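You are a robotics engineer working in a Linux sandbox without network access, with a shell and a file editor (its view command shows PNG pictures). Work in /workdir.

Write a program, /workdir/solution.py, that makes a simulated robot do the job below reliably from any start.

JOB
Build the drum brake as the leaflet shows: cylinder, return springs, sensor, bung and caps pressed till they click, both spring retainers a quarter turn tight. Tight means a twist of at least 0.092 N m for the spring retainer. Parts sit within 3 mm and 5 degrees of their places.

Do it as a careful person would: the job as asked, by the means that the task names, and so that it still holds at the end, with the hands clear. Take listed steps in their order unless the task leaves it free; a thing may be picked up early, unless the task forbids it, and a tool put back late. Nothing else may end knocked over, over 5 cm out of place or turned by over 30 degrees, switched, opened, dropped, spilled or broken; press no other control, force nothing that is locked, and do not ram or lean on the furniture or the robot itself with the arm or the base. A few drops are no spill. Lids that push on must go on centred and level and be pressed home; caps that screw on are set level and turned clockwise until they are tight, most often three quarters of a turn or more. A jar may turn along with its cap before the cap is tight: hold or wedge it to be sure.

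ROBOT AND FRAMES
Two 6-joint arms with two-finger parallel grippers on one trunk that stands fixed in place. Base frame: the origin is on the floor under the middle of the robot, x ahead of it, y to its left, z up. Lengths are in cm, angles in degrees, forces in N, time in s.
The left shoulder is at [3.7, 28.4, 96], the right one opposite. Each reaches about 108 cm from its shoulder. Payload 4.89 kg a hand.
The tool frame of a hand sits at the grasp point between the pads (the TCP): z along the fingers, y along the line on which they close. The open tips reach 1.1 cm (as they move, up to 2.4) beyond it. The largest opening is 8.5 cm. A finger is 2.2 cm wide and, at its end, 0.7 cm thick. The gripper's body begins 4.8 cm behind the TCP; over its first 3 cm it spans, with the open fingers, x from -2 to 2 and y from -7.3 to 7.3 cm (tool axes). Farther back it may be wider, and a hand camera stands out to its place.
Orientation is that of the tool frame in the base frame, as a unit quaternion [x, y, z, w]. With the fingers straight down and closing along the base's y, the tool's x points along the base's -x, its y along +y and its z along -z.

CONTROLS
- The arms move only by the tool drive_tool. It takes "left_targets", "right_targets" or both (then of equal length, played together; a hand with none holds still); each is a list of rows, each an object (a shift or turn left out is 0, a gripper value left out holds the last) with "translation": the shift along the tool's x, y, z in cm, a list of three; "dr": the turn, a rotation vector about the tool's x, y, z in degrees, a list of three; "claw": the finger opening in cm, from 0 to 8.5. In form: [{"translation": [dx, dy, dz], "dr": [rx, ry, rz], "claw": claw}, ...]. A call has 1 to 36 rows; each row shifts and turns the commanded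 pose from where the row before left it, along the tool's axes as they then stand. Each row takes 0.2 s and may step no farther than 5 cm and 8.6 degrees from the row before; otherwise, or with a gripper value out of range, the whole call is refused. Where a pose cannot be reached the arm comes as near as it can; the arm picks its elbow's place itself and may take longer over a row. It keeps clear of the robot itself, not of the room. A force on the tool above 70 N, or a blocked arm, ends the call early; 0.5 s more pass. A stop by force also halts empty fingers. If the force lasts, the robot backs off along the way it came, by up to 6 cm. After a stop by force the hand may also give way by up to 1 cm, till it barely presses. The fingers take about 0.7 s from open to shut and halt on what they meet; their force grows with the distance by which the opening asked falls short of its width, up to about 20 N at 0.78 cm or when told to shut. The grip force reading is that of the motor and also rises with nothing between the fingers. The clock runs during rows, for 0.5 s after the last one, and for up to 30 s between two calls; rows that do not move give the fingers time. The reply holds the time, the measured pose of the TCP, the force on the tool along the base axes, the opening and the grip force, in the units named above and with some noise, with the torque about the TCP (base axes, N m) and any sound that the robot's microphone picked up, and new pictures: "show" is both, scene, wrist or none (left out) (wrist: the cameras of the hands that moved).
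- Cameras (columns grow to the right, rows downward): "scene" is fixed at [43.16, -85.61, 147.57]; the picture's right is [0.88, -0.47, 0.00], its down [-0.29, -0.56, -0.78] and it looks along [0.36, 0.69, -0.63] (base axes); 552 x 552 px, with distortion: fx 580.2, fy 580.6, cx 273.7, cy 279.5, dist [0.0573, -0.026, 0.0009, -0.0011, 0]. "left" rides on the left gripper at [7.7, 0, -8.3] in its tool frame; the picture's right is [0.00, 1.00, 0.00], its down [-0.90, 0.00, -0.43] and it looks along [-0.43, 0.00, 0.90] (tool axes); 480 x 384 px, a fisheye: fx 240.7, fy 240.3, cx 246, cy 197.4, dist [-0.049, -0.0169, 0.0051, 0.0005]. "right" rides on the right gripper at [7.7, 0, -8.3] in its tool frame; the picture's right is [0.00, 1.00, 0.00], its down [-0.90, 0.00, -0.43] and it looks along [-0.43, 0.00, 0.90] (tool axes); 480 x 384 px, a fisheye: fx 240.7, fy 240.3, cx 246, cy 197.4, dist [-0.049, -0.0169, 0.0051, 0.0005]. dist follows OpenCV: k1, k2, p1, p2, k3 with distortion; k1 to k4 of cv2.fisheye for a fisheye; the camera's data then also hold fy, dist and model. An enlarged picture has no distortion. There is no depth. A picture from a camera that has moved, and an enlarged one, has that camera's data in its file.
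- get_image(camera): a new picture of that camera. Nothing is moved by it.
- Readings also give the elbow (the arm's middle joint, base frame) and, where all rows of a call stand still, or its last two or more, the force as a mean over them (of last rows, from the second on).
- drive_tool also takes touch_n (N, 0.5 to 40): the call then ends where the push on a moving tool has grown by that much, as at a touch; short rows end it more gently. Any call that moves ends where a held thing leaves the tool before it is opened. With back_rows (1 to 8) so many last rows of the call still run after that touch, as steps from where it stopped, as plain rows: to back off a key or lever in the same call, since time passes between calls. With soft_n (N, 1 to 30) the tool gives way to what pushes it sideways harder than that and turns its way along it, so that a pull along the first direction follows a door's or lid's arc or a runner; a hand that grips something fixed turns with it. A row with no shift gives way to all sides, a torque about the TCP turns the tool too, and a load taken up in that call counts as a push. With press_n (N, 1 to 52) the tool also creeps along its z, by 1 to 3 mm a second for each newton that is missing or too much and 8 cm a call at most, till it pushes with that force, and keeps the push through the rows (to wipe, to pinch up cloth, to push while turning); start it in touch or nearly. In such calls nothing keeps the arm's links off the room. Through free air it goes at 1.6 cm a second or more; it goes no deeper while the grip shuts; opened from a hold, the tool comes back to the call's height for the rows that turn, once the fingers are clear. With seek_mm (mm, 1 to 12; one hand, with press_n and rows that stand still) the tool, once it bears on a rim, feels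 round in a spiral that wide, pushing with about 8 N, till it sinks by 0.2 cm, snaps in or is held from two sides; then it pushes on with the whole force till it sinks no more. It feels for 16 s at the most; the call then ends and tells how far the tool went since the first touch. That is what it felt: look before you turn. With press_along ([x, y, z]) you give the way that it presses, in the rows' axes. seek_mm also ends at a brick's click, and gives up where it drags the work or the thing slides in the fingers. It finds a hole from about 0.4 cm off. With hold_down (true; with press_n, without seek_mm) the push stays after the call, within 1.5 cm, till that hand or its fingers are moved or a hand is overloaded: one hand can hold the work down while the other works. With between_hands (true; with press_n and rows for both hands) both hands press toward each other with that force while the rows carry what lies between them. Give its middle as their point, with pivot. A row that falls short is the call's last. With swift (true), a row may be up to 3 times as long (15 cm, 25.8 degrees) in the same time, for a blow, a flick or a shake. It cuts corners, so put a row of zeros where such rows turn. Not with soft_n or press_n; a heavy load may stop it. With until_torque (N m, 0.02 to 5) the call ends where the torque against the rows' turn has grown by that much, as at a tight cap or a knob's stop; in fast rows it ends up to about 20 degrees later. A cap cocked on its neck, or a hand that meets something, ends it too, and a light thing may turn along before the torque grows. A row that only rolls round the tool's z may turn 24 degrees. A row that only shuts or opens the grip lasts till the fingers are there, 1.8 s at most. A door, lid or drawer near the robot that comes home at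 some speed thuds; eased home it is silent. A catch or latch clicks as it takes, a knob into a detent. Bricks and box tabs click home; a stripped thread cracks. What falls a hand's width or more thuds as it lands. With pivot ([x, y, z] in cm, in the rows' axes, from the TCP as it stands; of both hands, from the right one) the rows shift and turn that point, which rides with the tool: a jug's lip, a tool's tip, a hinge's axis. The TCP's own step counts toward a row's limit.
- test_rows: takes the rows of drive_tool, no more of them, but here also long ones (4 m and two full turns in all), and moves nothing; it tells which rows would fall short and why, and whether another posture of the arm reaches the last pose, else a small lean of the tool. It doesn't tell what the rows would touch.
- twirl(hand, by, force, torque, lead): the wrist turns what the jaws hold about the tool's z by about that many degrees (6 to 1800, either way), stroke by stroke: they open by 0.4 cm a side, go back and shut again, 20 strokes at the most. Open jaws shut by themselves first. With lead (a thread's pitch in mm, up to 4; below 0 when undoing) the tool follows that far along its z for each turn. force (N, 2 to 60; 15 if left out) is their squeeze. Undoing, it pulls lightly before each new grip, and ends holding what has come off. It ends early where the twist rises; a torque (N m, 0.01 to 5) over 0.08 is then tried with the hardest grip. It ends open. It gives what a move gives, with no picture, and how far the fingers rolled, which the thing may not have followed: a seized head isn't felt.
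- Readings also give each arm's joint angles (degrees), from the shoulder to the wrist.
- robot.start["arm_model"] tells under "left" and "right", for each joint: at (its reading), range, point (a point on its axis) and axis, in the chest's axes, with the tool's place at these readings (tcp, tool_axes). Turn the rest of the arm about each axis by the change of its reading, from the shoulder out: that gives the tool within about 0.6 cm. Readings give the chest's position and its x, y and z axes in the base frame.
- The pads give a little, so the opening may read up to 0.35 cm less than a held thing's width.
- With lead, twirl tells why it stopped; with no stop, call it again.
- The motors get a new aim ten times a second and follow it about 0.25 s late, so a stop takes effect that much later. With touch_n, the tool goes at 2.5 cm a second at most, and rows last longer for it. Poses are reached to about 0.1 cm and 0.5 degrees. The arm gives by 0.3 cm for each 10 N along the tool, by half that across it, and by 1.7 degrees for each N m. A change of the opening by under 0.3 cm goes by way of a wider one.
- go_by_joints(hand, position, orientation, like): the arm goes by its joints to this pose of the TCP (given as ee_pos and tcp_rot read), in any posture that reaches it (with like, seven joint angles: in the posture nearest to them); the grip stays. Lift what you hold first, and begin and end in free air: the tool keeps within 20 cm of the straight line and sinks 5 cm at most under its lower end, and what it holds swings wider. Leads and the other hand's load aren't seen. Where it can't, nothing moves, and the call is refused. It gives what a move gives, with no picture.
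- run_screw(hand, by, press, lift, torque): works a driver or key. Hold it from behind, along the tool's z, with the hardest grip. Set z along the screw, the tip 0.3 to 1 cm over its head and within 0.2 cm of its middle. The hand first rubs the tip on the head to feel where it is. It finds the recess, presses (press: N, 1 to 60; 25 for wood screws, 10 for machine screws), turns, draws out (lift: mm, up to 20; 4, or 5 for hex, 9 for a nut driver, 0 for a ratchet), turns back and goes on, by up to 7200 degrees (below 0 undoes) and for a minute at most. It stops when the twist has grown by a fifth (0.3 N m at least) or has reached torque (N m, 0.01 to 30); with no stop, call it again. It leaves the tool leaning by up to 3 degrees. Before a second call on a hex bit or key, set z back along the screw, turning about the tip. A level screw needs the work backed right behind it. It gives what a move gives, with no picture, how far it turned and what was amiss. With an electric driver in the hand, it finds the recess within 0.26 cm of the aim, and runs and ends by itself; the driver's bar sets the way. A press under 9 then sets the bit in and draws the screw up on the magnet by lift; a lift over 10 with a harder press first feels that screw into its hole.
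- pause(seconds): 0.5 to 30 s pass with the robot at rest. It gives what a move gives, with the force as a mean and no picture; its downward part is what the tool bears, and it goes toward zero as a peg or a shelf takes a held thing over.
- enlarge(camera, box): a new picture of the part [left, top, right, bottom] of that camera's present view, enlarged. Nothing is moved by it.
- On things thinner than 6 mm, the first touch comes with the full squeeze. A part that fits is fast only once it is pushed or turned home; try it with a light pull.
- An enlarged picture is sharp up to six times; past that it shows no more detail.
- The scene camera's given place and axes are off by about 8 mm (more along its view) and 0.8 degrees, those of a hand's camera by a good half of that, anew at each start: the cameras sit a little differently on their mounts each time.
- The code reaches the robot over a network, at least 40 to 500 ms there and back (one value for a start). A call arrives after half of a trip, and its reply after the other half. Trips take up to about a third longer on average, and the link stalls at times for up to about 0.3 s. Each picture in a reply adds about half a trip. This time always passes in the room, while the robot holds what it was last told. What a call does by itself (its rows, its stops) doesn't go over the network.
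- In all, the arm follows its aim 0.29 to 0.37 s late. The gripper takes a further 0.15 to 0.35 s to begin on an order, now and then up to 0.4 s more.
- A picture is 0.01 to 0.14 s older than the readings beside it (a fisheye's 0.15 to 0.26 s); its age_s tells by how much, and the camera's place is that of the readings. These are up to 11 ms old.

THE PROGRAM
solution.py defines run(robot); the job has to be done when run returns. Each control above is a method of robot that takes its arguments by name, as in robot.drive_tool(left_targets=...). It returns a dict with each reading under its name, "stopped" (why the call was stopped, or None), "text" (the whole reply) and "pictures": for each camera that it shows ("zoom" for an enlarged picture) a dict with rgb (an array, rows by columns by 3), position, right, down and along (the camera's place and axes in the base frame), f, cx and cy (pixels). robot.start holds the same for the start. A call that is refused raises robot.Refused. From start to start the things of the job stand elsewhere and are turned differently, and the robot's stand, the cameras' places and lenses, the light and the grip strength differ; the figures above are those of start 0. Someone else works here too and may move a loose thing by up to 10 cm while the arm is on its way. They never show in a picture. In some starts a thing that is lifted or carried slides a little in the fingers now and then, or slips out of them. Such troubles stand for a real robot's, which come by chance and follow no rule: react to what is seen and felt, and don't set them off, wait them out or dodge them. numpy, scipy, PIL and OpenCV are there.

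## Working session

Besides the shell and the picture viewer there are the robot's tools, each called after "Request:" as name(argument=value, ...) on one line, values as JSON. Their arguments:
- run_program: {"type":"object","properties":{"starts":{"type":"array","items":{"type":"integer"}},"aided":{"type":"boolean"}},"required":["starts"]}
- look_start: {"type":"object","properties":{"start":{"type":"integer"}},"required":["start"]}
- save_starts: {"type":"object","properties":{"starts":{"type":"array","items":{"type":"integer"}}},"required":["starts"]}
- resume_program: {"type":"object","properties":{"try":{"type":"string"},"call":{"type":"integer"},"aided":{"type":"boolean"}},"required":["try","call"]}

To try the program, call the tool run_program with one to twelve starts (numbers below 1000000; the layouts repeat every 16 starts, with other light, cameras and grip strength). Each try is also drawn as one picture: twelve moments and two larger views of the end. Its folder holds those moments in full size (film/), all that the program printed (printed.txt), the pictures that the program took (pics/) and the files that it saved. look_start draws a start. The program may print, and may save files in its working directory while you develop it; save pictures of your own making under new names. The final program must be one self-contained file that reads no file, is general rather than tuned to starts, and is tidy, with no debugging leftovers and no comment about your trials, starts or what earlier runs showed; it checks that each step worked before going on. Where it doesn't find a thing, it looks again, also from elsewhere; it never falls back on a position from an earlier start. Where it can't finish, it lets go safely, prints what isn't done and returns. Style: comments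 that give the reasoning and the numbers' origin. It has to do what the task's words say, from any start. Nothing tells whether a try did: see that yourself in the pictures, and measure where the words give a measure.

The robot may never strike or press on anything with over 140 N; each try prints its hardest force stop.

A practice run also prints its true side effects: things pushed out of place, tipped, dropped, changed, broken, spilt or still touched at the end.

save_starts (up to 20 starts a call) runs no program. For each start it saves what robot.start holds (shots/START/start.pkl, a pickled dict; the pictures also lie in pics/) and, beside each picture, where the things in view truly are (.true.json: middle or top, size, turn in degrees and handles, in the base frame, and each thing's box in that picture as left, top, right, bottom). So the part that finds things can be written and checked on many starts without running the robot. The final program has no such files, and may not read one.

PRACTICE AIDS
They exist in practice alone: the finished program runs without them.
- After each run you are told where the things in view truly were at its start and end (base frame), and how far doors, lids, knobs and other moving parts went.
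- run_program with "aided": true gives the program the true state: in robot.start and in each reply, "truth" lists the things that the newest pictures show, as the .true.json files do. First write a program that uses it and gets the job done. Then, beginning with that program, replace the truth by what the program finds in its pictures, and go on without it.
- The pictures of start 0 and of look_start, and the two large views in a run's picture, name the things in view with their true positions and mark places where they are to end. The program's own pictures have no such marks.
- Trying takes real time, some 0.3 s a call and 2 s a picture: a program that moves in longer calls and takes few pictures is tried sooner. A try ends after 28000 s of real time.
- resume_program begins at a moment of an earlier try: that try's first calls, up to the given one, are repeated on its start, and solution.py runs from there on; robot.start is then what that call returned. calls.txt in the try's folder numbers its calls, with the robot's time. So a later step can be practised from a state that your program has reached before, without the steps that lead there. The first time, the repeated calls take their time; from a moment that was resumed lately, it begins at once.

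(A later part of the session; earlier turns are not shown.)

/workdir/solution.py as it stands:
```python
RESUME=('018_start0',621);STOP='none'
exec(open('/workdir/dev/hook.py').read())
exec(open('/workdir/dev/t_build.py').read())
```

Request:
run_program(starts=[33,34,35,36,37,38,39,40], aided=true)

```text
start 33: the program ran to its end; ended at 1150 s after 491 calls; force stops 0; side effects: db cup1 is still touched; picture: runs/022_start33/film.png
truly, at the start (base frame, cm): brake piston middle [66.2, 12.3, 75.2], turned 118.0 degrees; brake piston middle [63.1, -4.3, 75.2], turned 18.0 degrees; silver brake shoe middle [81.5, 4.9, 75.9], turned -106.0 degrees; blue brake shoe middle [80.8, -27.9, 75.9], turned -79.0 degrees; adjuster strut middle [80.2, 25.7, 75.8], turned -3.0 degrees; yellow hold-down spring middle [65.2, -61.9, 75.1], turned -32.0 degrees; yellow hold-down spring middle [60.6, -32.6, 75.1], turned 2.0 degrees; handbrake lever middle [79.5, -43.9, 75.6], turned 172.0 degrees; adjuster pawl middle [65.9, -47.0, 74.7], turned 36.0 degrees; wheel cylinder middle [100.8, 28.8, 76.1], turned -13.0 degrees; red return spring middle [70.8, 34.4, 75.8], turned 35.0 degrees; green return spring middle [96.5, 17.8, 74.9], turned 100.0 degrees; spring retainer middle [76.5, -61.9, 74.4], turned 59.0 degrees; spring retainer middle [86.3, -39.0, 75.0], turned -1.0 degrees; white pivot cap middle [76.3, -56.4, 74.5], turned 46.0 degrees; white pivot cap middle [88.9, -45.2, 75.5], turned 90.0 degrees
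truly, at the end (base frame, cm): brake piston middle [89.3, -13.5, 79.2], turned -90.0 degrees; brake piston middle [89.3, -8.4, 79.2], turned 89.0 degrees; silver brake shoe middle [80.1, -4.6, 79.2], turned -90.0 degrees; blue brake shoe middle [80.0, -17.4, 79.2], turned -90.0 degrees; adjuster strut middle [83.4, -11.0, 79.4], turned -90.0 degrees; yellow hold-down spring middle [79.7, -20.2, 80.4], turned 88.0 degrees; yellow hold-down spring middle [79.7, -1.7, 80.4], turned -62.0 degrees; handbrake lever middle [79.5, -43.9, 75.6], turned 172.0 degrees; adjuster pawl middle [65.9, -47.0, 74.7], turned 36.0 degrees; wheel cylinder middle [89.3, -11.0, 78.5], turned -90.0 degrees; red return spring middle [86.1, -11.0, 79.5], turned -90.0 degrees; green return spring middle [73.9, -11.0, 79.5], turned 90.0 degrees; spring retainer middle [76.5, -61.9, 74.4], turned 59.0 degrees; spring retainer middle [73.4, -15.7, 87.7], turned 64.0 degrees; white pivot cap middle [76.3, -56.4, 74.5], turned 46.0 degrees; white pivot cap middle [88.9, -45.2, 75.5], turned 90.0 degrees

start 34: the program ran to its end; ended at 1596 s after 646 calls; force stops 0; side effects: none; picture: runs/022_start34/film.png
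truly, at the start (base frame, cm): brake piston middle [61.5, 22.4, 75.2], turned 86.0 degrees; brake piston middle [70.5, 44.5, 75.2], turned 71.0 degrees; silver brake shoe middle [73.5, 12.9, 75.9], turned -96.0 degrees; blue brake shoe middle [79.5, -28.3, 75.9], turned -85.0 degrees; adjuster strut middle [79.8, 29.6, 76.2], turned -24.0 degrees; yellow hold-down spring middle [86.0, -55.5, 75.1], turned -96.0 degrees; yellow hold-down spring middle [71.7, -55.8, 75.1], turned 65.0 degrees; handbrake lever middle [105.2, -43.5, 74.6], turned 68.0 degrees; adjuster pawl middle [96.0, -28.8, 74.3], turned -53.0 degrees; wheel cylinder middle [65.2, 43.4, 76.1], turned -69.0 degrees; red return spring middle [99.7, 33.7, 75.1], turned -143.0 degrees; green return spring middle [82.1, 36.8, 75.8], turned -169.0 degrees; spring retainer middle [75.1, -49.7, 75.4], turned -10.0 degrees; spring retainer middle [69.5, -45.5, 75.4], turned -97.0 degrees; white pivot cap middle [61.4, -23.4, 74.5], turned -161.0 degrees; white pivot cap middle [62.3, -31.4, 74.5], turned -19.0 degrees
truly, at the end (base frame, cm): brake piston middle [89.3, -3.5, 79.2], turned 90.0 degrees; brake piston middle [89.3, -8.5, 79.2], turned -90.0 degrees; silver brake shoe middle [80.1, 0.4, 79.2], turned -90.0 degrees; blue brake shoe middle [80.1, -12.3, 79.2], turned -90.0 degrees; adjuster strut middle [83.5, -6.0, 79.4], turned -90.0 degrees; yellow hold-down spring middle [79.7, 3.1, 80.4], turned 20.0 degrees; yellow hold-down spring middle [79.7, -15.2, 80.4], turned 169.0 degrees; handbrake lever middle [105.2, -43.5, 74.6], turned 68.0 degrees; adjuster pawl middle [94.2, -14.5, 74.6], turned -138.0 degrees; wheel cylinder middle [89.3, -6.0, 78.5], turned 90.0 degrees; red return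 spring middle [86.1, -6.0, 79.5], turned -90.0 degrees; green return spring middle [73.9, -6.0, 79.5], turned -90.0 degrees; spring retainer middle [79.7, -15.2, 82.0], turned -73.0 degrees; spring retainer middle [79.7, 3.2, 82.0], turned -140.0 degrees; white pivot cap middle [61.4, -23.4, 74.5], turned -161.0 degrees; white pivot cap middle [62.3, -31.4, 74.5], turned -19.0 degrees

start 35: the program ran to its end; ended at 1280 s after 510 calls; force stops 0; side effects: db cup1 is still touched; picture: runs/022_start35/film.png
truly, at the start (base frame, cm): brake piston middle [81.5, 52.0, 75.3], turned 77.0 degrees; brake piston middle [84.4, 35.4, 76.2], turned -32.0 degrees; silver brake shoe middle [83.0, 20.0, 75.9], turned -94.0 degrees; blue brake shoe middle [82.6, -10.5, 75.9], turned -91.0 degrees; adjuster strut middle [62.8, 27.2, 74.8], turned 124.0 degrees; yellow hold-down spring middle [89.6, -34.6, 76.1], turned 52.0 degrees; yellow hold-down spring middle [66.9, 1.8, 75.1], turned -80.0 degrees; handbrake lever middle [84.8, -49.3, 74.6], turned 57.0 degrees; adjuster pawl middle [74.9, -31.9, 75.3], turned 152.0 degrees; wheel cylinder middle [69.9, 55.5, 76.1], turned 55.0 degrees; red return spring middle [98.2, 44.6, 74.9], turned -80.0 degrees; green return spring middle [88.7, 49.7, 75.4], turned -139.0 degrees; spring retainer middle [66.2, -20.8, 74.4], turned -71.0 degrees; spring retainer middle [98.2, -32.1, 74.4], turned 5.0 degrees; white pivot cap middle [66.9, -15.8, 74.5], turned 129.0 degrees; white pivot cap middle [89.6, -25.1, 75.5], turned -12.0 degrees
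truly, at the end (base frame, cm): brake piston middle [89.3, 1.4, 79.1], turned -90.0 degrees; brake piston middle [89.3, 6.5, 79.1], turned 90.0 degrees; silver brake shoe middle [80.1, 10.3, 79.2], turned -90.0 degrees; blue brake shoe middle [80.0, -2.4, 79.2], turned -90.0 degrees; adjuster strut middle [83.6, 4.0, 79.4], turned -90.0 degrees; yellow hold-down spring middle [79.7, -5.2, 80.4], turned 158.0 degrees; yellow hold-down spring middle [79.7, 13.1, 80.4], turned 41.0 degrees; handbrake lever middle [84.8, -49.3, 74.6], turned 57.0 degrees; adjuster pawl middle [74.9, -31.9, 75.3], turned 152.0 degrees; wheel cylinder middle [89.3, 4.0, 78.4], turned 90.0 degrees; red return spring middle [86.1, 4.0, 79.5], turned -90.0 degrees; green return spring middle [73.9, 4.0, 79.5], turned 90.0 degrees; spring retainer middle [79.7, 13.2, 82.0], turned -134.0 degrees; spring retainer middle [73.7, -1.6, 87.6], turned 81.0 degrees; white pivot cap middle [66.9, -15.8, 74.5], turned 129.0 degrees; white pivot cap middle [89.6, -25.1, 75.5], turned -12.0 degrees

start 36: the program ran to its end; ended at 941 s after 341 calls; force stops 0; side effects: db strut is still touched; picture: runs/022_start36/film.png
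truly, at the start (base frame, cm): brake piston middle [61.9, 24.2, 75.2], turned 158.0 degrees; brake piston middle [73.9, 38.0, 75.2], turned 158.0 degrees; silver brake shoe middle [64.4, -6.8, 75.9], turned -27.0 degrees; blue brake shoe middle [75.7, -27.3, 75.9], turned -94.0 degrees; adjuster strut middle [80.1, 15.6, 75.3], turned 121.0 degrees; yellow hold-down spring middle [61.9, -31.3, 75.1], turned 94.0 degrees; yellow hold-down spring middle [90.8, -35.6, 75.1], turned 133.0 degrees; handbrake lever middle [96.7, -63.4, 74.6], turned 103.0 degrees; adjuster pawl middle [66.2, -59.6, 74.3], turned 147.0 degrees; wheel cylinder middle [97.5, 23.7, 76.1], turned -17.0 degrees; red return spring middle [86.4, 33.7, 75.9], turned -102.0 degrees; green return spring middle [100.3, 14.3, 74.9], turned -88.0 degrees; spring retainer middle [78.6, -59.9, 74.4], turned -116.0 degrees; spring retainer middle [66.4, -36.2, 74.4], turned 0.0 degrees; white pivot cap middle [97.5, -29.3, 74.5], turned -169.0 degrees; white pivot cap middle [79.6, -51.3, 75.5], turned 124.0 degrees
truly, at the end (base frame, cm): brake piston middle [89.3, -8.4, 79.2], turned 90.0 degrees; brake piston middle [89.3, -13.5, 79.2], turned -90.0 degrees; silver brake shoe middle [80.1, -4.6, 79.2], turned -90.0 degrees; blue brake shoe middle [80.0, -17.3, 79.2], turned -90.0 degrees; adjuster strut middle [72.0, -31.8, 87.6], turned 31.0 degrees; yellow hold-down spring middle [61.9, -31.3, 75.1], turned 94.0 degrees; yellow hold-down spring middle [90.8, -35.6, 75.1], turned 133.0 degrees; handbrake lever middle [96.7, -63.4, 74.6], turned 103.0 degrees; adjuster pawl middle [66.2, -59.6, 74.3], turned 147.0 degrees; wheel cylinder middle [89.3, -11.0, 78.5], turned -90.0 degrees; red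 return spring middle [86.4, 33.7, 75.9], turned -102.0 degrees; green return spring middle [100.3, 14.3, 74.9], turned -88.0 degrees; spring retainer middle [78.6, -59.9, 74.4], turned -116.0 degrees; spring retainer middle [66.4, -36.2, 74.4], turned 0.0 degrees; white pivot cap middle [97.5, -29.3, 74.5], turned -169.0 degrees; white pivot cap middle [79.6, -51.3, 75.5], turned 124.0 degrees

start 37: the program ran to its end; ended at 1629 s after 626 calls; force stops 0; side effects: db pawl is still touched; picture: runs/022_start37/film.png
truly, at the start (base frame, cm): brake piston middle [60.8, 24.7, 75.2], turned -138.0 degrees; brake piston middle [79.4, 28.7, 76.2], turned 72.0 degrees; silver brake shoe middle [72.0, 2.3, 75.9], turned -43.0 degrees; blue brake shoe middle [80.5, -24.4, 75.9], turned 85.0 degrees; adjuster strut middle [96.7, 26.0, 75.3], turned -135.0 degrees; yellow hold-down spring middle [66.7, -18.4, 75.1], turned 128.0 degrees; yellow hold-down spring middle [97.6, -22.7, 75.1], turned -149.0 degrees; handbrake lever middle [78.3, -59.2, 74.6], turned 96.0 degrees; adjuster pawl middle [96.7, -46.4, 75.7], turned 44.0 degrees; wheel cylinder middle [88.4, 38.0, 77.1], turned -108.0 degrees; red return spring middle [83.1, 40.2, 75.8], turned 94.0 degrees; green return spring middle [92.8, 10.7, 74.9], turned -97.0 degrees; spring retainer middle [69.5, -39.9, 75.4], turned -27.0 degrees; spring retainer middle [62.0, -27.3, 74.4], turned -49.0 degrees; white pivot cap middle [64.2, -42.5, 75.5], turned -60.0 degrees; white pivot cap middle [82.7, -38.6, 75.5], turned 131.0 degrees
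truly, at the end (base frame, cm): brake piston middle [89.3, -8.5, 79.2], turned -90.0 degrees; brake piston middle [89.3, -3.4, 79.2], turned 90.0 degrees; silver brake shoe middle [80.1, 0.4, 79.2], turned -90.0 degrees; blue brake shoe middle [80.0, -12.3, 79.2], turned -90.0 degrees; adjuster strut middle [83.5, -6.0, 79.4], turned -90.0 degrees; yellow hold-down spring middle [79.8, 3.2, 80.4], turned 98.0 degrees; yellow hold-down spring middle [79.6, -15.2, 80.4], turned -41.0 degrees; handbrake lever middle [78.3, -59.2, 74.6], turned 96.0 degrees; adjuster pawl middle [73.8, -13.5, 90.0], turned 108.0 degrees; wheel cylinder middle [89.3, -6.0, 78.5], turned 90.0 degrees; red return spring middle [86.1, -6.0, 79.5], turned 90.0 degrees; green return spring middle [73.9, -6.0, 79.5], turned 90.0 degrees; spring retainer middle [79.7, -15.2, 82.0], turned -99.0 degrees; spring retainer middle [79.7, 3.2, 82.0], turned -100.0 degrees; white pivot cap middle [64.2, -42.5, 75.5], turned -60.0 degrees; white pivot cap middle [82.7, -38.6, 75.5], turned 131.0 degrees

start 38: the program ran to its end; ended at 1429 s after 639 calls; force stops 0; side effects: none; picture: runs/022_start38/film.png
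truly, at the start (base frame, cm): brake piston middle [75.7, 30.1, 76.2], turned -93.0 degrees; brake piston middle [61.9, 29.5, 75.2], turned 2.0 degrees; silver brake shoe middle [70.1, 14.9, 75.9], turned 109.0 degrees; blue brake shoe middle [81.5, -18.0, 75.9], turned -81.0 degrees; adjuster strut middle [100.8, 35.6, 74.8], turned 76.0 degrees; yellow hold-down spring middle [105.3, -27.7, 75.1], turned 19.0 degrees; yellow hold-down spring middle [90.7, -40.3, 76.1], turned 36.0 degrees; handbrake lever middle [105.5, -36.0, 74.6], turned 179.0 degrees; adjuster pawl middle [85.3, -51.6, 74.3], turned -124.0 degrees; wheel cylinder middle [92.5, 41.8, 77.1], turned 48.0 degrees; red return spring middle [75.9, 46.9, 74.9], turned 3.0 degrees; green return spring middle [89.0, 23.2, 74.9], turned 157.0 degrees; spring retainer middle [60.9, -39.9, 74.4], turned -172.0 degrees; spring retainer middle [72.6, -38.3, 75.4], turned 117.0 degrees; white pivot cap middle [70.5, -50.5, 74.5], turned -115.0 degrees; white pivot cap middle [80.3, -36.7, 75.5], turned -93.0 degrees
truly, at the end (base frame, cm): brake piston middle [89.3, 1.5, 79.2], turned 89.0 degrees; brake piston middle [89.3, -3.5, 79.2], turned -90.0 degrees; silver brake shoe middle [79.9, 5.3, 79.2], turned -90.0 degrees; blue brake shoe middle [80.0, -7.3, 79.2], turned -90.0 degrees; adjuster strut middle [83.4, -1.0, 79.4], turned -90.0 degrees; yellow hold-down spring middle [79.7, 8.2, 80.4], turned 96.0 degrees; yellow hold-down spring middle [79.7, -10.2, 80.4], turned -7.0 degrees; handbrake lever middle [80.6, -7.0, 79.9], turned -90.0 degrees; adjuster pawl middle [83.7, 5.2, 79.8], turned -89.0 degrees; wheel cylinder middle [89.3, -1.0, 78.5], turned 90.0 degrees; red return spring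 middle [86.1, -1.0, 79.5], turned 90.0 degrees; green return spring middle [73.9, -1.0, 79.5], turned -90.0 degrees; spring retainer middle [79.7, -10.2, 82.0], turned 136.0 degrees; spring retainer middle [79.7, 8.2, 82.0], turned 137.0 degrees; white pivot cap middle [85.2, -9.5, 81.1], turned 143.0 degrees; white pivot cap middle [85.2, 7.5, 81.1], turned -14.0 degrees

start 39: the program ran to its end; ended at 1350 s after 496 calls; force stops 0; side effects: db lower is still touched; picture: runs/022_start39/film.png
truly, at the start (base frame, cm): brake piston middle [68.8, 24.8, 75.2], turned 167.0 degrees; brake piston middle [64.1, 17.6, 75.2], turned 49.0 degrees; silver brake shoe middle [82.4, 13.4, 75.9], turned -104.0 degrees; blue brake shoe middle [72.5, -11.8, 75.9], turned -107.0 degrees; adjuster strut middle [81.8, 38.9, 75.8], turned -99.0 degrees; yellow hold-down spring middle [85.7, -30.5, 76.1], turned 143.0 degrees; yellow hold-down spring middle [90.8, -14.4, 75.1], turned 98.0 degrees; handbrake lever middle [111.5, -35.8, 74.6], turned -57.0 degrees; adjuster pawl middle [61.4, -30.8, 74.3], turned 88.0 degrees; wheel cylinder middle [92.7, 49.4, 75.2], turned -11.0 degrees; red return spring middle [71.2, 40.6, 75.5], turned 74.0 degrees; green return spring middle [87.4, 35.8, 75.9], turned 95.0 degrees; spring retainer middle [78.0, -30.1, 75.4], turned -74.0 degrees; spring retainer middle [65.0, -48.6, 74.4], turned -106.0 degrees; white pivot cap middle [94.1, -21.2, 74.5], turned 50.0 degrees; white pivot cap middle [80.5, -24.4, 74.5], turned -33.0 degrees
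truly, at the end (base frame, cm): brake piston middle [89.3, -3.6, 79.1], turned -90.0 degrees; brake piston middle [89.3, 1.5, 79.1], turned 89.0 degrees; silver brake shoe middle [80.1, 5.3, 79.2], turned -90.0 degrees; blue brake shoe middle [80.1, -7.3, 79.2], turned -90.0 degrees; adjuster strut middle [83.6, -0.9, 79.4], turned -90.0 degrees; yellow hold-down spring middle [85.7, -30.5, 76.1], turned 143.0 degrees; yellow hold-down spring middle [90.8, -14.4, 75.1], turned 98.0 degrees; handbrake lever middle [111.5, -35.8, 74.6], turned -57.0 degrees; adjuster pawl middle [61.4, -30.8, 74.3], turned 88.0 degrees; wheel cylinder middle [89.3, -1.0, 78.4], turned -90.0 degrees; red return spring middle [86.1, -1.0, 79.5], turned 90.0 degrees; green return spring middle [76.2, 12.0, 86.7], turned -60.0 degrees; spring retainer middle [78.0, -30.1, 75.4], turned -74.0 degrees; spring retainer middle [65.0, -48.6, 74.4], turned -106.0 degrees; white pivot cap middle [94.1, -21.2, 74.5], turned 50.0 degrees; white pivot cap middle [80.5, -24.4, 74.5], turned -33.0 degrees

start 40: the program ran to its end; ended at 1224 s after 455 calls; force stops 0; side effects: none; picture: runs/022_start40/film.png
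truly, at the start (base frame, cm): brake piston middle [85.9, 35.6, 76.3], turned -83.0 degrees; brake piston middle [76.8, 17.7, 75.2], turned -58.0 degrees; silver brake shoe middle [93.4, 11.4, 75.9], turned 31.0 degrees; blue brake shoe middle [81.7, -27.1, 75.9], turned -88.0 degrees; adjuster strut middle [70.5, 43.9, 74.8], turned 166.0 degrees; yellow hold-down spring middle [67.9, -5.3, 75.1], turned 175.0 degrees; yellow hold-down spring middle [99.6, -45.1, 76.1], turned 44.0 degrees; handbrake lever middle [89.0, -60.7, 74.6], turned -57.0 degrees; adjuster pawl middle [66.7, -37.5, 74.7], turned -1.0 degrees; wheel cylinder middle [86.9, 42.8, 76.1], turned -170.0 degrees; red return spring middle [95.4, 31.0, 75.5], turned 173.0 degrees; green return spring middle [105.0, 35.8, 74.9], turned 90.0 degrees; spring retainer middle [96.1, -28.9, 74.4], turned -43.0 degrees; spring retainer middle [73.1, -56.7, 74.4], turned 153.0 degrees; white pivot cap middle [92.8, -44.1, 75.5], turned -61.0 degrees; white pivot cap middle [67.1, -51.3, 74.5], turned -137.0 degrees
truly, at the end (base frame, cm): brake piston middle [94.3, -8.6, 79.2], turned -90.0 degrees; brake piston middle [94.3, -3.5, 79.2], turned 90.0 degrees; silver brake shoe middle [85.0, 0.3, 79.2], turned -90.0 degrees; blue brake shoe middle [85.0, -12.4, 79.2], turned -90.0 degrees; adjuster strut middle [88.5, -6.2, 79.4], turned -90.0 degrees; yellow hold-down spring middle [67.9, -5.3, 75.1], turned 175.0 degrees; yellow hold-down spring middle [99.6, -45.1, 76.1], turned 44.0 degrees; handbrake lever middle [89.0, -60.7, 74.6], turned -57.0 degrees; adjuster pawl middle [66.7, -37.5, 74.7], turned -1.0 degrees; wheel cylinder middle [94.3, -6.0, 78.5], turned -90.0 degrees; red return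 spring middle [95.4, 31.0, 75.5], turned 173.0 degrees; green return spring middle [105.0, 35.8, 74.9], turned 90.0 degrees; spring retainer middle [96.1, -28.9, 74.4], turned -43.0 degrees; spring retainer middle [73.1, -56.7, 74.4], turned 153.0 degrees; white pivot cap middle [92.8, -44.1, 75.5], turned -61.0 degrees; white pivot cap middle [67.1, -51.3, 74.5], turned -137.0 degrees
```

```bash
cd /workdir; sort -k2 -n /tmp/mem.log | tail -2; cat > sm <<'E'
#!/bin/bash
cd /workdir; for d in runs/$1*; do echo "--- $d"; awk '/^== /{h=$0} !/^  (pre|insp|step|slid|check|follow|twist)|^   |^== [^E]/{ if(h!="" && $0!~/END/){print h;h=""} print}' $d/log.txt | cut -c1-${2:-230} | tail -n +2; done
E
chmod +x sm; ./sm 022
```

```text
16:05:32 1996 1988 0.36
16:05:02 2007 1977 0.47
--- runs/022_start33
== wheel cylinder 156 394.2 pic 73
  ## 177 446.2 snap stopped in row 3 (left hand): it sank and bears again, or is held from two sides; the commanded pose is now th 2.69 8.52
== piston 184 461.0 pic 79
  ## 200 496.9 pop stopped in row 5 (right hand): the force on the tool changed by as much as was asked; the commanded pose now l 8.51 2.55
== spring retainer 479 1121.9 pic 152
!! TROUBLE 490 1149.9 pic 155 ['next_step', 'first'] [array([ 57.83,  42.02, 104.01]), array([ 73.42, -15.91,  90.12])] truly [[76.5, -61.9, 74.4], [73.4, -15.7, 87.7]]
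spring retainer: there is no room to set it down
Traceback (most recent call last):
  File "<string>", line 9, in run
  File "/workdir/src/k_work.py", line 300, in run
  File "<string>", line 26, in fit
  File "/workdir/src/k_work.py", line 285, in fit
  File "/workdir/src/k_work.py", line 268, in free_hands
  File "/workdir/src/a_base.py", line 106, in __getitem__
IndexError: index 468 is out of bounds for axis 0 with size 3

== END 491 1149.9 cpu 117.23 MB 275
--- runs/022_start34
== piston 166 454.1 pic 71
  ## 183 495.9 pop None 8.51 2.6
== green return spring 383 1006.0 pic 121
  ## 391 1030.8 thud stopped in row 17 (left hand): the held thing left the tool; the commanded pose is now the measured one 0.02 1.62
!! TROUBLE 391 1030.8 pic 122 ['inspect', 'travel', 'move', 'drive'] [array([75.31,  6.32, 88.1 ]), array([ 57.94, -42.04, 103.97])] truly [[78.9, 17.5, 74.5]]
green return spring: it slipped out of the fingers
== pawl 574 1438.8 pic 163
  ## 581 1456.4 thud stopped in row 9 (right hand): the held thing left the tool; the commanded pose is now the measured one 8.51 0.0
!! TROUBLE 581 1456.4 pic 164 ['inspect', 'travel', 'move', 'drive'] [array([ 57.88,  41.96, 104.27]), array([ 81.26, -17.14,  87.12])] truly [[94.1, -13.9, 74.7]]
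pawl: it slipped out of the fingers
!! TROUBLE 599 1498.9 pic 172 ['pick', 'first'] [array([ 57.91,  41.95, 104.29]), array([ 95.89, -14.8 ,  85.35])] truly [[94.1, -13.9, 74.6]]
pawl: no hand can get at it
!! TROUBLE 604 1508.6 pic 174 ['pick', 'first'] [array([ 57.9 ,  41.95, 104.29]), array([ 94.13, -16.62,  85.29])] truly [[94.1, -13.9, 74.6]]
pawl: no hand can get at it
!! TROUBLE 609 1518.3 pic 176 ['pick', 'first'] [array([ 57.91,  41.95, 104.29]), array([ 95.76, -14.75,  85.29])] truly [[94.1, -13.9, 74.6]]
pawl: no hand can get at it
!! TROUBLE 619 1539.8 pic 179 ['pick', 'take'] [array([ 57.9 ,  41.95, 104.29]), array([ 93.36, -17.23,  76.68])] truly [[94.2, -14.5, 74.6]]
pawl: the jaws shut to 0.0 cm instead of 0.8
  ## 622 1542.8 snap stopped in row 3 (right hand): the held thing left the tool; the commanded pose is now the measured one 8.51 0.0
!! TROUBLE 634 1571.6 pic 185 ['pick', 'first'] [array([ 57.9 ,  41.94, 104.3 ]), array([ 95.79, -15.35,  85.48])] truly [[94.2, -14.5, 74.6]]
pawl: no hand can get at it
!! TROUBLE 639 1580.9 pic 187 ['pick', 'first'] [array([ 57.9 ,  41.95, 104.3 ]), array([ 94.47, -13.5 ,  85.46])] truly [[94.2, -14.5, 74.6]]
pawl: no hand can get at it
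!! TROUBLE 644 1589.3 pic 189 ['pick', 'first'] [array([ 57.9 ,  41.93, 104.3 ]), array([ 96.11, -16.73,  85.14])] truly [[94.2, -14.5, 74.6]]
pawl: no hand can get at it
Stopped: the pawl could not be fitted. Not fitted: pawl, lever, pivot cap, pivot cap.
== END 646 1595.8 cpu 138.49 MB 277
--- runs/022_start35
  sweep 63
== piston 197 512.0 pic 85
  ## 212 554.7 pop stopped in row 12 (left hand): the force on the tool changed by as much as was asked; the commanded pose now l 2.56 8.53
== spring retainer 497 1244.3 pic 157
!! TROUBLE 509 1279.1 pic 160 ['next_step', 'first'] [array([ 58.14,  42.06, 103.88]), array([73.6 , -0.92, 89.72])] truly [[79.7, 13.2, 82.0], [73.7, -1.6, 87.6]]
spring retainer: there is no room to set it down
Traceback (most recent call last):
  File "<string>", line 9, in run
  File "/workdir/src/k_work.py", line 300, in run
  File "<string>", line 26, in fit
  File "/workdir/src/k_work.py", line 285, in fit
  File "/workdir/src/k_work.py", line 268, in free_hands
  File "/workdir/src/a_base.py", line 106, in __getitem__
IndexError: index 498 is out of bounds for axis 0 with size 3

== END 510 1279.1 cpu 110.09 MB 271
--- runs/022_start36
== piston 162 461.4 pic 69
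  ## 178 511.7 pop stopped in row 6 (right hand): the force on the tool changed by as much as was asked; the commanded pose now l 8.47 2.57
== strut 311 854.5 pic 105
!! TROUBLE 313 861.0 pic 106 ['pick'] [array([81.34, 15.43, 80.79]), array([ 87.3 , -20.3 ,  91.53])] truly [[75.2, 7.6, 74.9]]
strut: it is not where it was seen
!! TROUBLE 340 940.2 pic 115 ['hand_over', 'travel'] [array([ 70.38, -31.06,  88.89]), array([ 58.19, -41.96, 104.1 ])] truly [[72.0, -31.8, 87.6]]
strut: the arms are in each other's way
Traceback (most recent call last):
  File "<string>", line 9, in run
  File "/workdir/src/k_work.py", line 300, in run
  File "<string>", line 26, in fit
  File "/workdir/src/k_work.py", line 285, in fit
  File "/workdir/src/k_work.py", line 268, in free_hands
  File "/workdir/src/a_base.py", line 106, in __getitem__
IndexError: index 260 is out of bounds for axis 0 with size 3

== END 341 940.2 cpu 106.75 MB 275
--- runs/022_start37
== wheel cylinder 137 398.3 pic 63
  ## 145 421.0 snap stopped in row 8 (left hand): the held thing left the tool; the commanded pose is now the measured one 0.0 8.49
!! TROUBLE 145 421.0 pic 64 ['inspect', 'travel', 'move', 'drive'] [array([86.19, 30.45, 84.84]), array([ 58.12, -42.04, 103.98])] truly [[95.0, 48.9, 75.2]]
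wheel cylinder: it slipped out of the fingers
  sweep 74
  ## 236 654.0 snap stopped in row 3 (right hand): it sank and bears again, or is held from two sides; the commanded pose is now t 8.52 5.22
== piston 242 666.1 pic 99
  ## 261 714.3 pop stopped in row 12 (left hand): the force on the tool changed by as much as was asked; the commanded pose now l 2.57 8.53
== piston 269 733.5 pic 105
  ## 276 750.4 snap stopped in row 11 (right hand): the held thing left the tool; the commanded pose is now the measured one 4.68 0.0
!! TROUBLE 276 750.4 pic 106 ['inspect', 'travel', 'move', 'drive'] [array([ 58.11,  41.99, 103.93]), array([67.12,  4.76, 86.43])] truly [[63.0, 11.5, 75.3], [89.3, -3.5, 79.2]]
piston: it slipped out of the fingers
== pawl 614 1595.5 pic 186
!! TROUBLE 625 1628.0 pic 189 ['next_step'] [array([ 57.91,  41.96, 103.95]), array([ 73.52, -11.04,  90.05])] truly [[73.8, -13.5, 90.0]]
pawl: it lies badly in the fingers
Traceback (most recent call last):
  File "<string>", line 9, in run
  File "/workdir/src/k_work.py", line 300, in run
  File "<string>", line 26, in fit
  File "/workdir/src/k_work.py", line 285, in fit
  File "/workdir/src/k_work.py", line 268, in free_hands
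  File "/workdir/src/a_base.py", line 106, in __getitem__
IndexError: index 468 is out of bounds for axis 0 with size 3

== END 626 1628.0 cpu 130.13 MB 274
--- runs/022_start38
== piston 188 452.4 pic 77
  ## 205 493.9 pop stopped in row 6 (right hand): the force on the tool changed by as much as was asked; the commanded pose now l 8.52 2.54
  ## 209 502.5 snap stopped in row 3 (right hand): it sank and bears again, or is held from two sides; the commanded pose is now t 8.52 2.54
== hold-down spring 402 938.8 pic 130
  ## 424 990.6 snap stopped in row 3 (right hand): it sank and bears again, or is held from two sides; the commanded pose is now t 8.48 1.44
== pivot cap 616 1375.9 pic 177
The brake is built.
== END 639 1428.7 cpu 118.61 MB 279
--- runs/022_start39
  sweep 77
== piston 256 690.2 pic 110
  ## 272 736.1 pop stopped in row 5 (left hand): the force on the tool changed by as much as was asked; the commanded pose now li 2.57 8.52
== green return spring 468 1255.8 pic 160
!! TROUBLE 495 1349.0 pic 165 ['hand_over', 'travel'] [array([81.18, 21.95, 95.33]), array([76.59,  8.97, 89.28])] truly [[76.2, 12.0, 86.7]]
green return spring: the left arm did not arrive: it fell short
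Traceback (most recent call last):
  File "<string>", line 9, in run
  File "/workdir/src/k_work.py", line 300, in run
  File "<string>", line 26, in fit
  File "/workdir/src/k_work.py", line 285, in fit
  File "/workdir/src/k_work.py", line 268, in free_hands
  File "/workdir/src/a_base.py", line 106, in __getitem__
IndexError: index 248 is out of bounds for axis 0 with size 3

== END 496 1349.0 cpu 121.41 MB 273
--- runs/022_start40
== piston 181 507.4 pic 74
  ## 200 555.2 pop None 2.57 8.51
== strut 357 969.1 pic 118
  ## 365 991.3 snap stopped in row 17 (left hand): the held thing left the tool; the commanded pose is now the measured one 0.0 8.54
!! TROUBLE 365 991.3 pic 119 ['inspect', 'travel', 'move', 'drive'] [array([78.41,  0.77, 89.72]), array([ 57.65, -41.95, 103.43])] truly [[76.6, 15.0, 74.9]]
strut: it slipped out of the fingers
== red return spring 417 1140.6 pic 133
!! TROUBLE 417 1140.6 pic 133 ['pick', 'first'] [array([ 57.86,  42.02, 103.91]), array([86.83, -8.4 , 92.5 ])] truly [[95.4, 31.0, 75.5]]
red return spring: no hand can get at it
!! TROUBLE 422 1155.7 pic 135 ['pick', 'first'] [array([94.35, 30.03, 86.91]), array([86.84, -8.35, 92.47])] truly [[95.4, 31.0, 75.5]]
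red return spring: no hand can get at it
!! TROUBLE 427 1165.7 pic 137 ['pick', 'first'] [array([90.72, 41.24, 87.53]), array([86.84, -8.36, 92.46])] truly [[95.4, 31.0, 75.5]]
red return spring: no hand can get at it
!! TROUBLE 432 1174.3 pic 139 ['pick', 'first'] [array([91.26, 29.82, 86.47]), array([86.84, -8.35, 92.47])] truly [[95.4, 31.0, 75.5]]
red return spring: no hand can get at it
!! TROUBLE 437 1183.1 pic 141 ['pick', 'first'] [array([90.83, 41.53, 87.61]), array([86.83, -8.36, 92.46])] truly [[95.4, 31.0, 75.5]]
red return spring: no hand can get at it
!! TROUBLE 442 1191.8 pic 143 ['pick', 'first'] [array([91.15, 29.73, 86.61]), array([86.84, -8.36, 92.47])] truly [[95.4, 31.0, 75.5]]
red return spring: no hand can get at it
!! TROUBLE 447 1200.7 pic 145 ['pick', 'first'] [array([90.78, 41.37, 87.65]), array([86.83, -8.37, 92.46])] truly [[95.4, 31.0, 75.5]]
red return spring: no hand can get at it
!! TROUBLE 452 1209.9 pic 147 ['pick', 'first'] [array([91.4 , 29.81, 86.4 ]), array([86.88, -8.34, 92.47])] truly [[95.4, 31.0, 75.5]]
red return spring: no hand can get at it
Stopped: the red return spring could not be fitted. Not fitted: red return spring, green return spring, hold-down spring, hold-down spring, spring retainer, spring retainer, pawl, lever, pivot cap, pivot cap.
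== END 455 1223.8 cpu 124.82 MB 278
```

```bash
cd /workdir; for s in 33 34 38 40; do echo "-- $s"; awk '/^== wheel/{p=1} /^== bung/{p=0} p' runs/022_start$s/log.txt | grep -v "step\|pre " | cut -c1-120; done
```

```text
-- 33
== wheel cylinder 156 394.2 pic 73
  insp 0.61 0.5 0.91 [-0.06 -0.09 -0.03] [ 4.83  0.07 -0.88] w 2.69
  slid 0.0 0.69 0.67
   down [0.02 0.1  0.56] [ 0.5 -0.4  1.1] 
   p6 [0.02 0.1  0.55] [ 0.3 -1.   5.1] 
   p12 [0.04 0.12 0.54] [-1.9 -3.3 10.9] 
  ## 177 446.2 snap stopped in row 3 (left hand): it sank and bears again, or is held from two sides; the commanded pose
   seek [ 0.04 -0.05 -0.1 ] [-0.   2.3 -0.5] CLICK
  check 0.73 [ 0.01  0.   -0.12] [ 0.38  0.15 -0.24]
== piston 184 461.0 pic 79
  insp 0.71 0.7 0.84 [-0.04  0.05  0.06] [-2.8  -0.17 -0.33] w 2.55
  slid 0.0 0.67 0.75
  ## 200 496.9 pop stopped in row 5 (right hand): the force on the tool changed by as much as was asked; the commanded p
   down [-0.02 -0.03  1.87] [-1.2  1.2 -0.6] 
   p6 [0.01 0.05 0.85] [-1.6 -0.7  0.4] 
   p6 [ 0.05 -0.05 -0.06] [0.5 0.3 5.1] 
  check 0.61 [-0.07 -0.02  0.08] [-0.28 -2.81  0.  ]
== piston 208 510.4 pic 85
  insp 0.73 0.71 0.94 [-0.09  0.1  -0.01] [0.11 0.14 0.82] w 2.55
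  slid 0.0 0.74 0.74
   down [ 0.   -0.07  0.01] [ 0.2  0.3 -0.8] 
   p6 [-0.14 -0.06 -0.23] [-0.5  0.8  6.8] 
  check 0.64 [ 0.05 -0.    0.02] [ 1.02  2.36 -0.  ]
-- 34
== wheel cylinder 141 386.8 pic 65
  insp 0.63 0.5 0.9 [-0.03 -0.01  0.03] [-0.96 -0.1   0.4 ] w 2.69
  slid 0.01 0.74 0.7
   down [-0.03  0.    0.48] [ 0.2 -1.7 -0.6] 
   p6 [ 0.04  0.02 -0.1 ] [1.5 1.9 2.9] CLICK
  check 0.83 [ 0.02  0.01 -0.12] [-0.1  -0.35 -0.32]
== piston 166 454.1 pic 71
  insp 0.79 0.75 0.9 [ 0.01 -0.12  0.04] [3.82 0.33 1.53] w 2.6
  slid 0.0 0.82 0.84
   down [-0.12  0.04  1.29] [-1.2 -3.1 -1.5] 
  ## 183 495.9 pop None 8.51 2.6
   p6 [0.13 0.13 0.53] [-1.2 -0.8  1. ] 
   p6 [ 0.13  0.06 -0.13] [ 1.2 -0.1  6.9] 
  check 0.72 [-0.12  0.03  0.08] [-0.24 -1.98  0.  ]
== piston 190 509.1 pic 77
  insp 0.73 0.64 0.93 [-0.01  0.04 -0.02] [-0.26 -0.09  0.  ] w 2.57
  slid 0.01 0.79 0.69
   down [-0.05  0.04 -0.04] [-0.2 -0.1  0.7] 
   p6 [-0.1   0.04 -0.09] [-1.  -0.6  6. ] 
  check 0.76 [0.04 0.04 0.02] [0.04 1.81 0.  ]
-- 38
== wheel cylinder 140 349.0 pic 65
  insp 0.63 0.52 0.77 [ 0.02  0.08 -0.03] [-2.16  0.14 -0.26] w 2.64
  slid 0.01 0.74 0.73
   down [ 0.04  0.08 -0.02] [-0.7  0.4  0.5] 
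   p6 [-0.03  0.04 -0.17] [-3.99 -5.    5.4 ] CLICK
  check 0.77 [-0.02  0.03 -0.14] [1.31 0.12 0.2 ]
== piston 163 402.5 pic 71
  insp 0.8 0.75 0.99 [-0.06  0.02  0.01] [-1.29  0.26  0.47] w 2.57
  slid 0.01 0.76 0.79
   down [-0.14 -0.02  1.05] [-3.4  1.5 -1.2] 
   p6 [-0.12 -0.02  0.42] [-2.9  2.3  0.9] 
   p6 [-0.12  0.01 -0.03] [-3.2  1.6  2.8] 
  check 0.69 [-0.16  0.    0.05] [-0.05 -2.61  0.  ]
== piston 188 452.4 pic 77
  insp 0.78 0.75 0.98 [-0.12  0.09 -0.02] [ 2.97 -0.13  1.29] w 2.54
  slid 0.0 0.76 0.73
  ## 205 493.9 pop stopped in row 6 (right hand): the force on the tool changed by as much as was asked; the commanded p
   down [-0.18 -0.03  1.92] [0.8 0.  0.1] 
   p6 [-0.16 -0.08  0.98] [ 0.6  1.  -0.4] 
   p6 [-0.27 -0.07  0.32] [-1.1   0.91  5.6 ] 
   p6 [-0.24 -0.08  0.3 ] [-0.4  -0.09  5.4 ] 
  ## 209 502.5 snap stopped in row 3 (right hand): it sank and bears again, or is held from two sides; the commanded pos
   seek [-0.29 -0.1  -0.3 ] [ 1.1 -0.1  1.4] 
  check 0.59 [0.05 0.01 0.09] [1.16 2.31 0.  ]
-- 40
== wheel cylinder 136 387.1 pic 63
  insp 0.66 0.61 0.88 [-0.    0.05 -0.01] [-6.17  0.33  0.21] w 2.69
  follow 66 wheel cy 0.68 -> wheel cy 0.79 [74.03  9.91 76.09] 1.0
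  insp 0.68 0.63 0.92 [-0.03 -0.06  0.02] [ 2.34 -0.23  0.14] w 2.69
  slid 0.01 0.74 0.73
   down [0.03 0.06 0.34] [ 0.6  0.6 -0.9] 
   p6 [-0.01  0.01 -0.17] [-0.4 -1.1  4.4] CLICK
  check 0.76 [ 0.    0.03 -0.15] [1.3  0.06 0.05]
== piston 181 507.4 pic 74
  insp 0.76 0.73 0.9 [-0.04 -0.02 -0.06] [-4.66 -0.74 -1.66] w 2.57
  slid 0.0 0.79 0.75
   down [-0.12  0.04  0.01] [-4.2 -2.3  1.2] 
  ## 200 555.2 pop None 2.57 8.51
   p6 [ 0.11  0.09 -0.1 ] [-0.6 -0.3  4.6] 
  check 0.7 [-0.11  0.08  0.03] [-0.88 -2.57  0.  ]
== piston 207 572.7 pic 80
  insp 0.73 0.71 0.86 [-0.06 -0.08 -0.03] [-0.33 -0.18  0.11] w 2.51
  slid 0.13 0.76 0.69
  insp 0.73 0.73 0.87 [ 0.02 -0.01  0.08] [ 0.92 -3.04 -0.19] w 2.51
  slid 0.01 0.72 0.71
   down [-0.07 -0.04  0.08] [ 0.2  0.1 -1.2] 
   p6 [-0.08 -0.1  -0.11] [0.1 1.  6.3] 
  check 0.73 [ 0.09 -0.01  0.08] [ 1.48  1.88 -0.  ]
```

```bash
cd /workdir; ls; wc -l src/*.py; cat solution.py; df -h . | tail -1; nproc; free -g
```

```text
dev
dv
lg
pics
runs
shots
sm
solution.py
src
start0
   141 src/a_base.py
   255 src/b_solids.py
   154 src/c_shapes.py
   126 src/c_toparts.py
   215 src/d_vision.py
   233 src/e_arm.py
    86 src/f_calibration.py
   100 src/g_search.py
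   135 src/h_bench.py
   209 src/i_plans.py
   142 src/j_eyes.py
   307 src/k_work.py
  2103 total
RESUME=None;STOP='none'
exec(open('/workdir/dev/hook.py').read())
exec(open('/workdir/dev/t_build.py').read())
/dev/vda        252G  5.2G   76G   7% /
2
               total        used        free      shared  buff/cache   available
Mem:               3           0           3           0           0           3
Swap:              0           0           0
```

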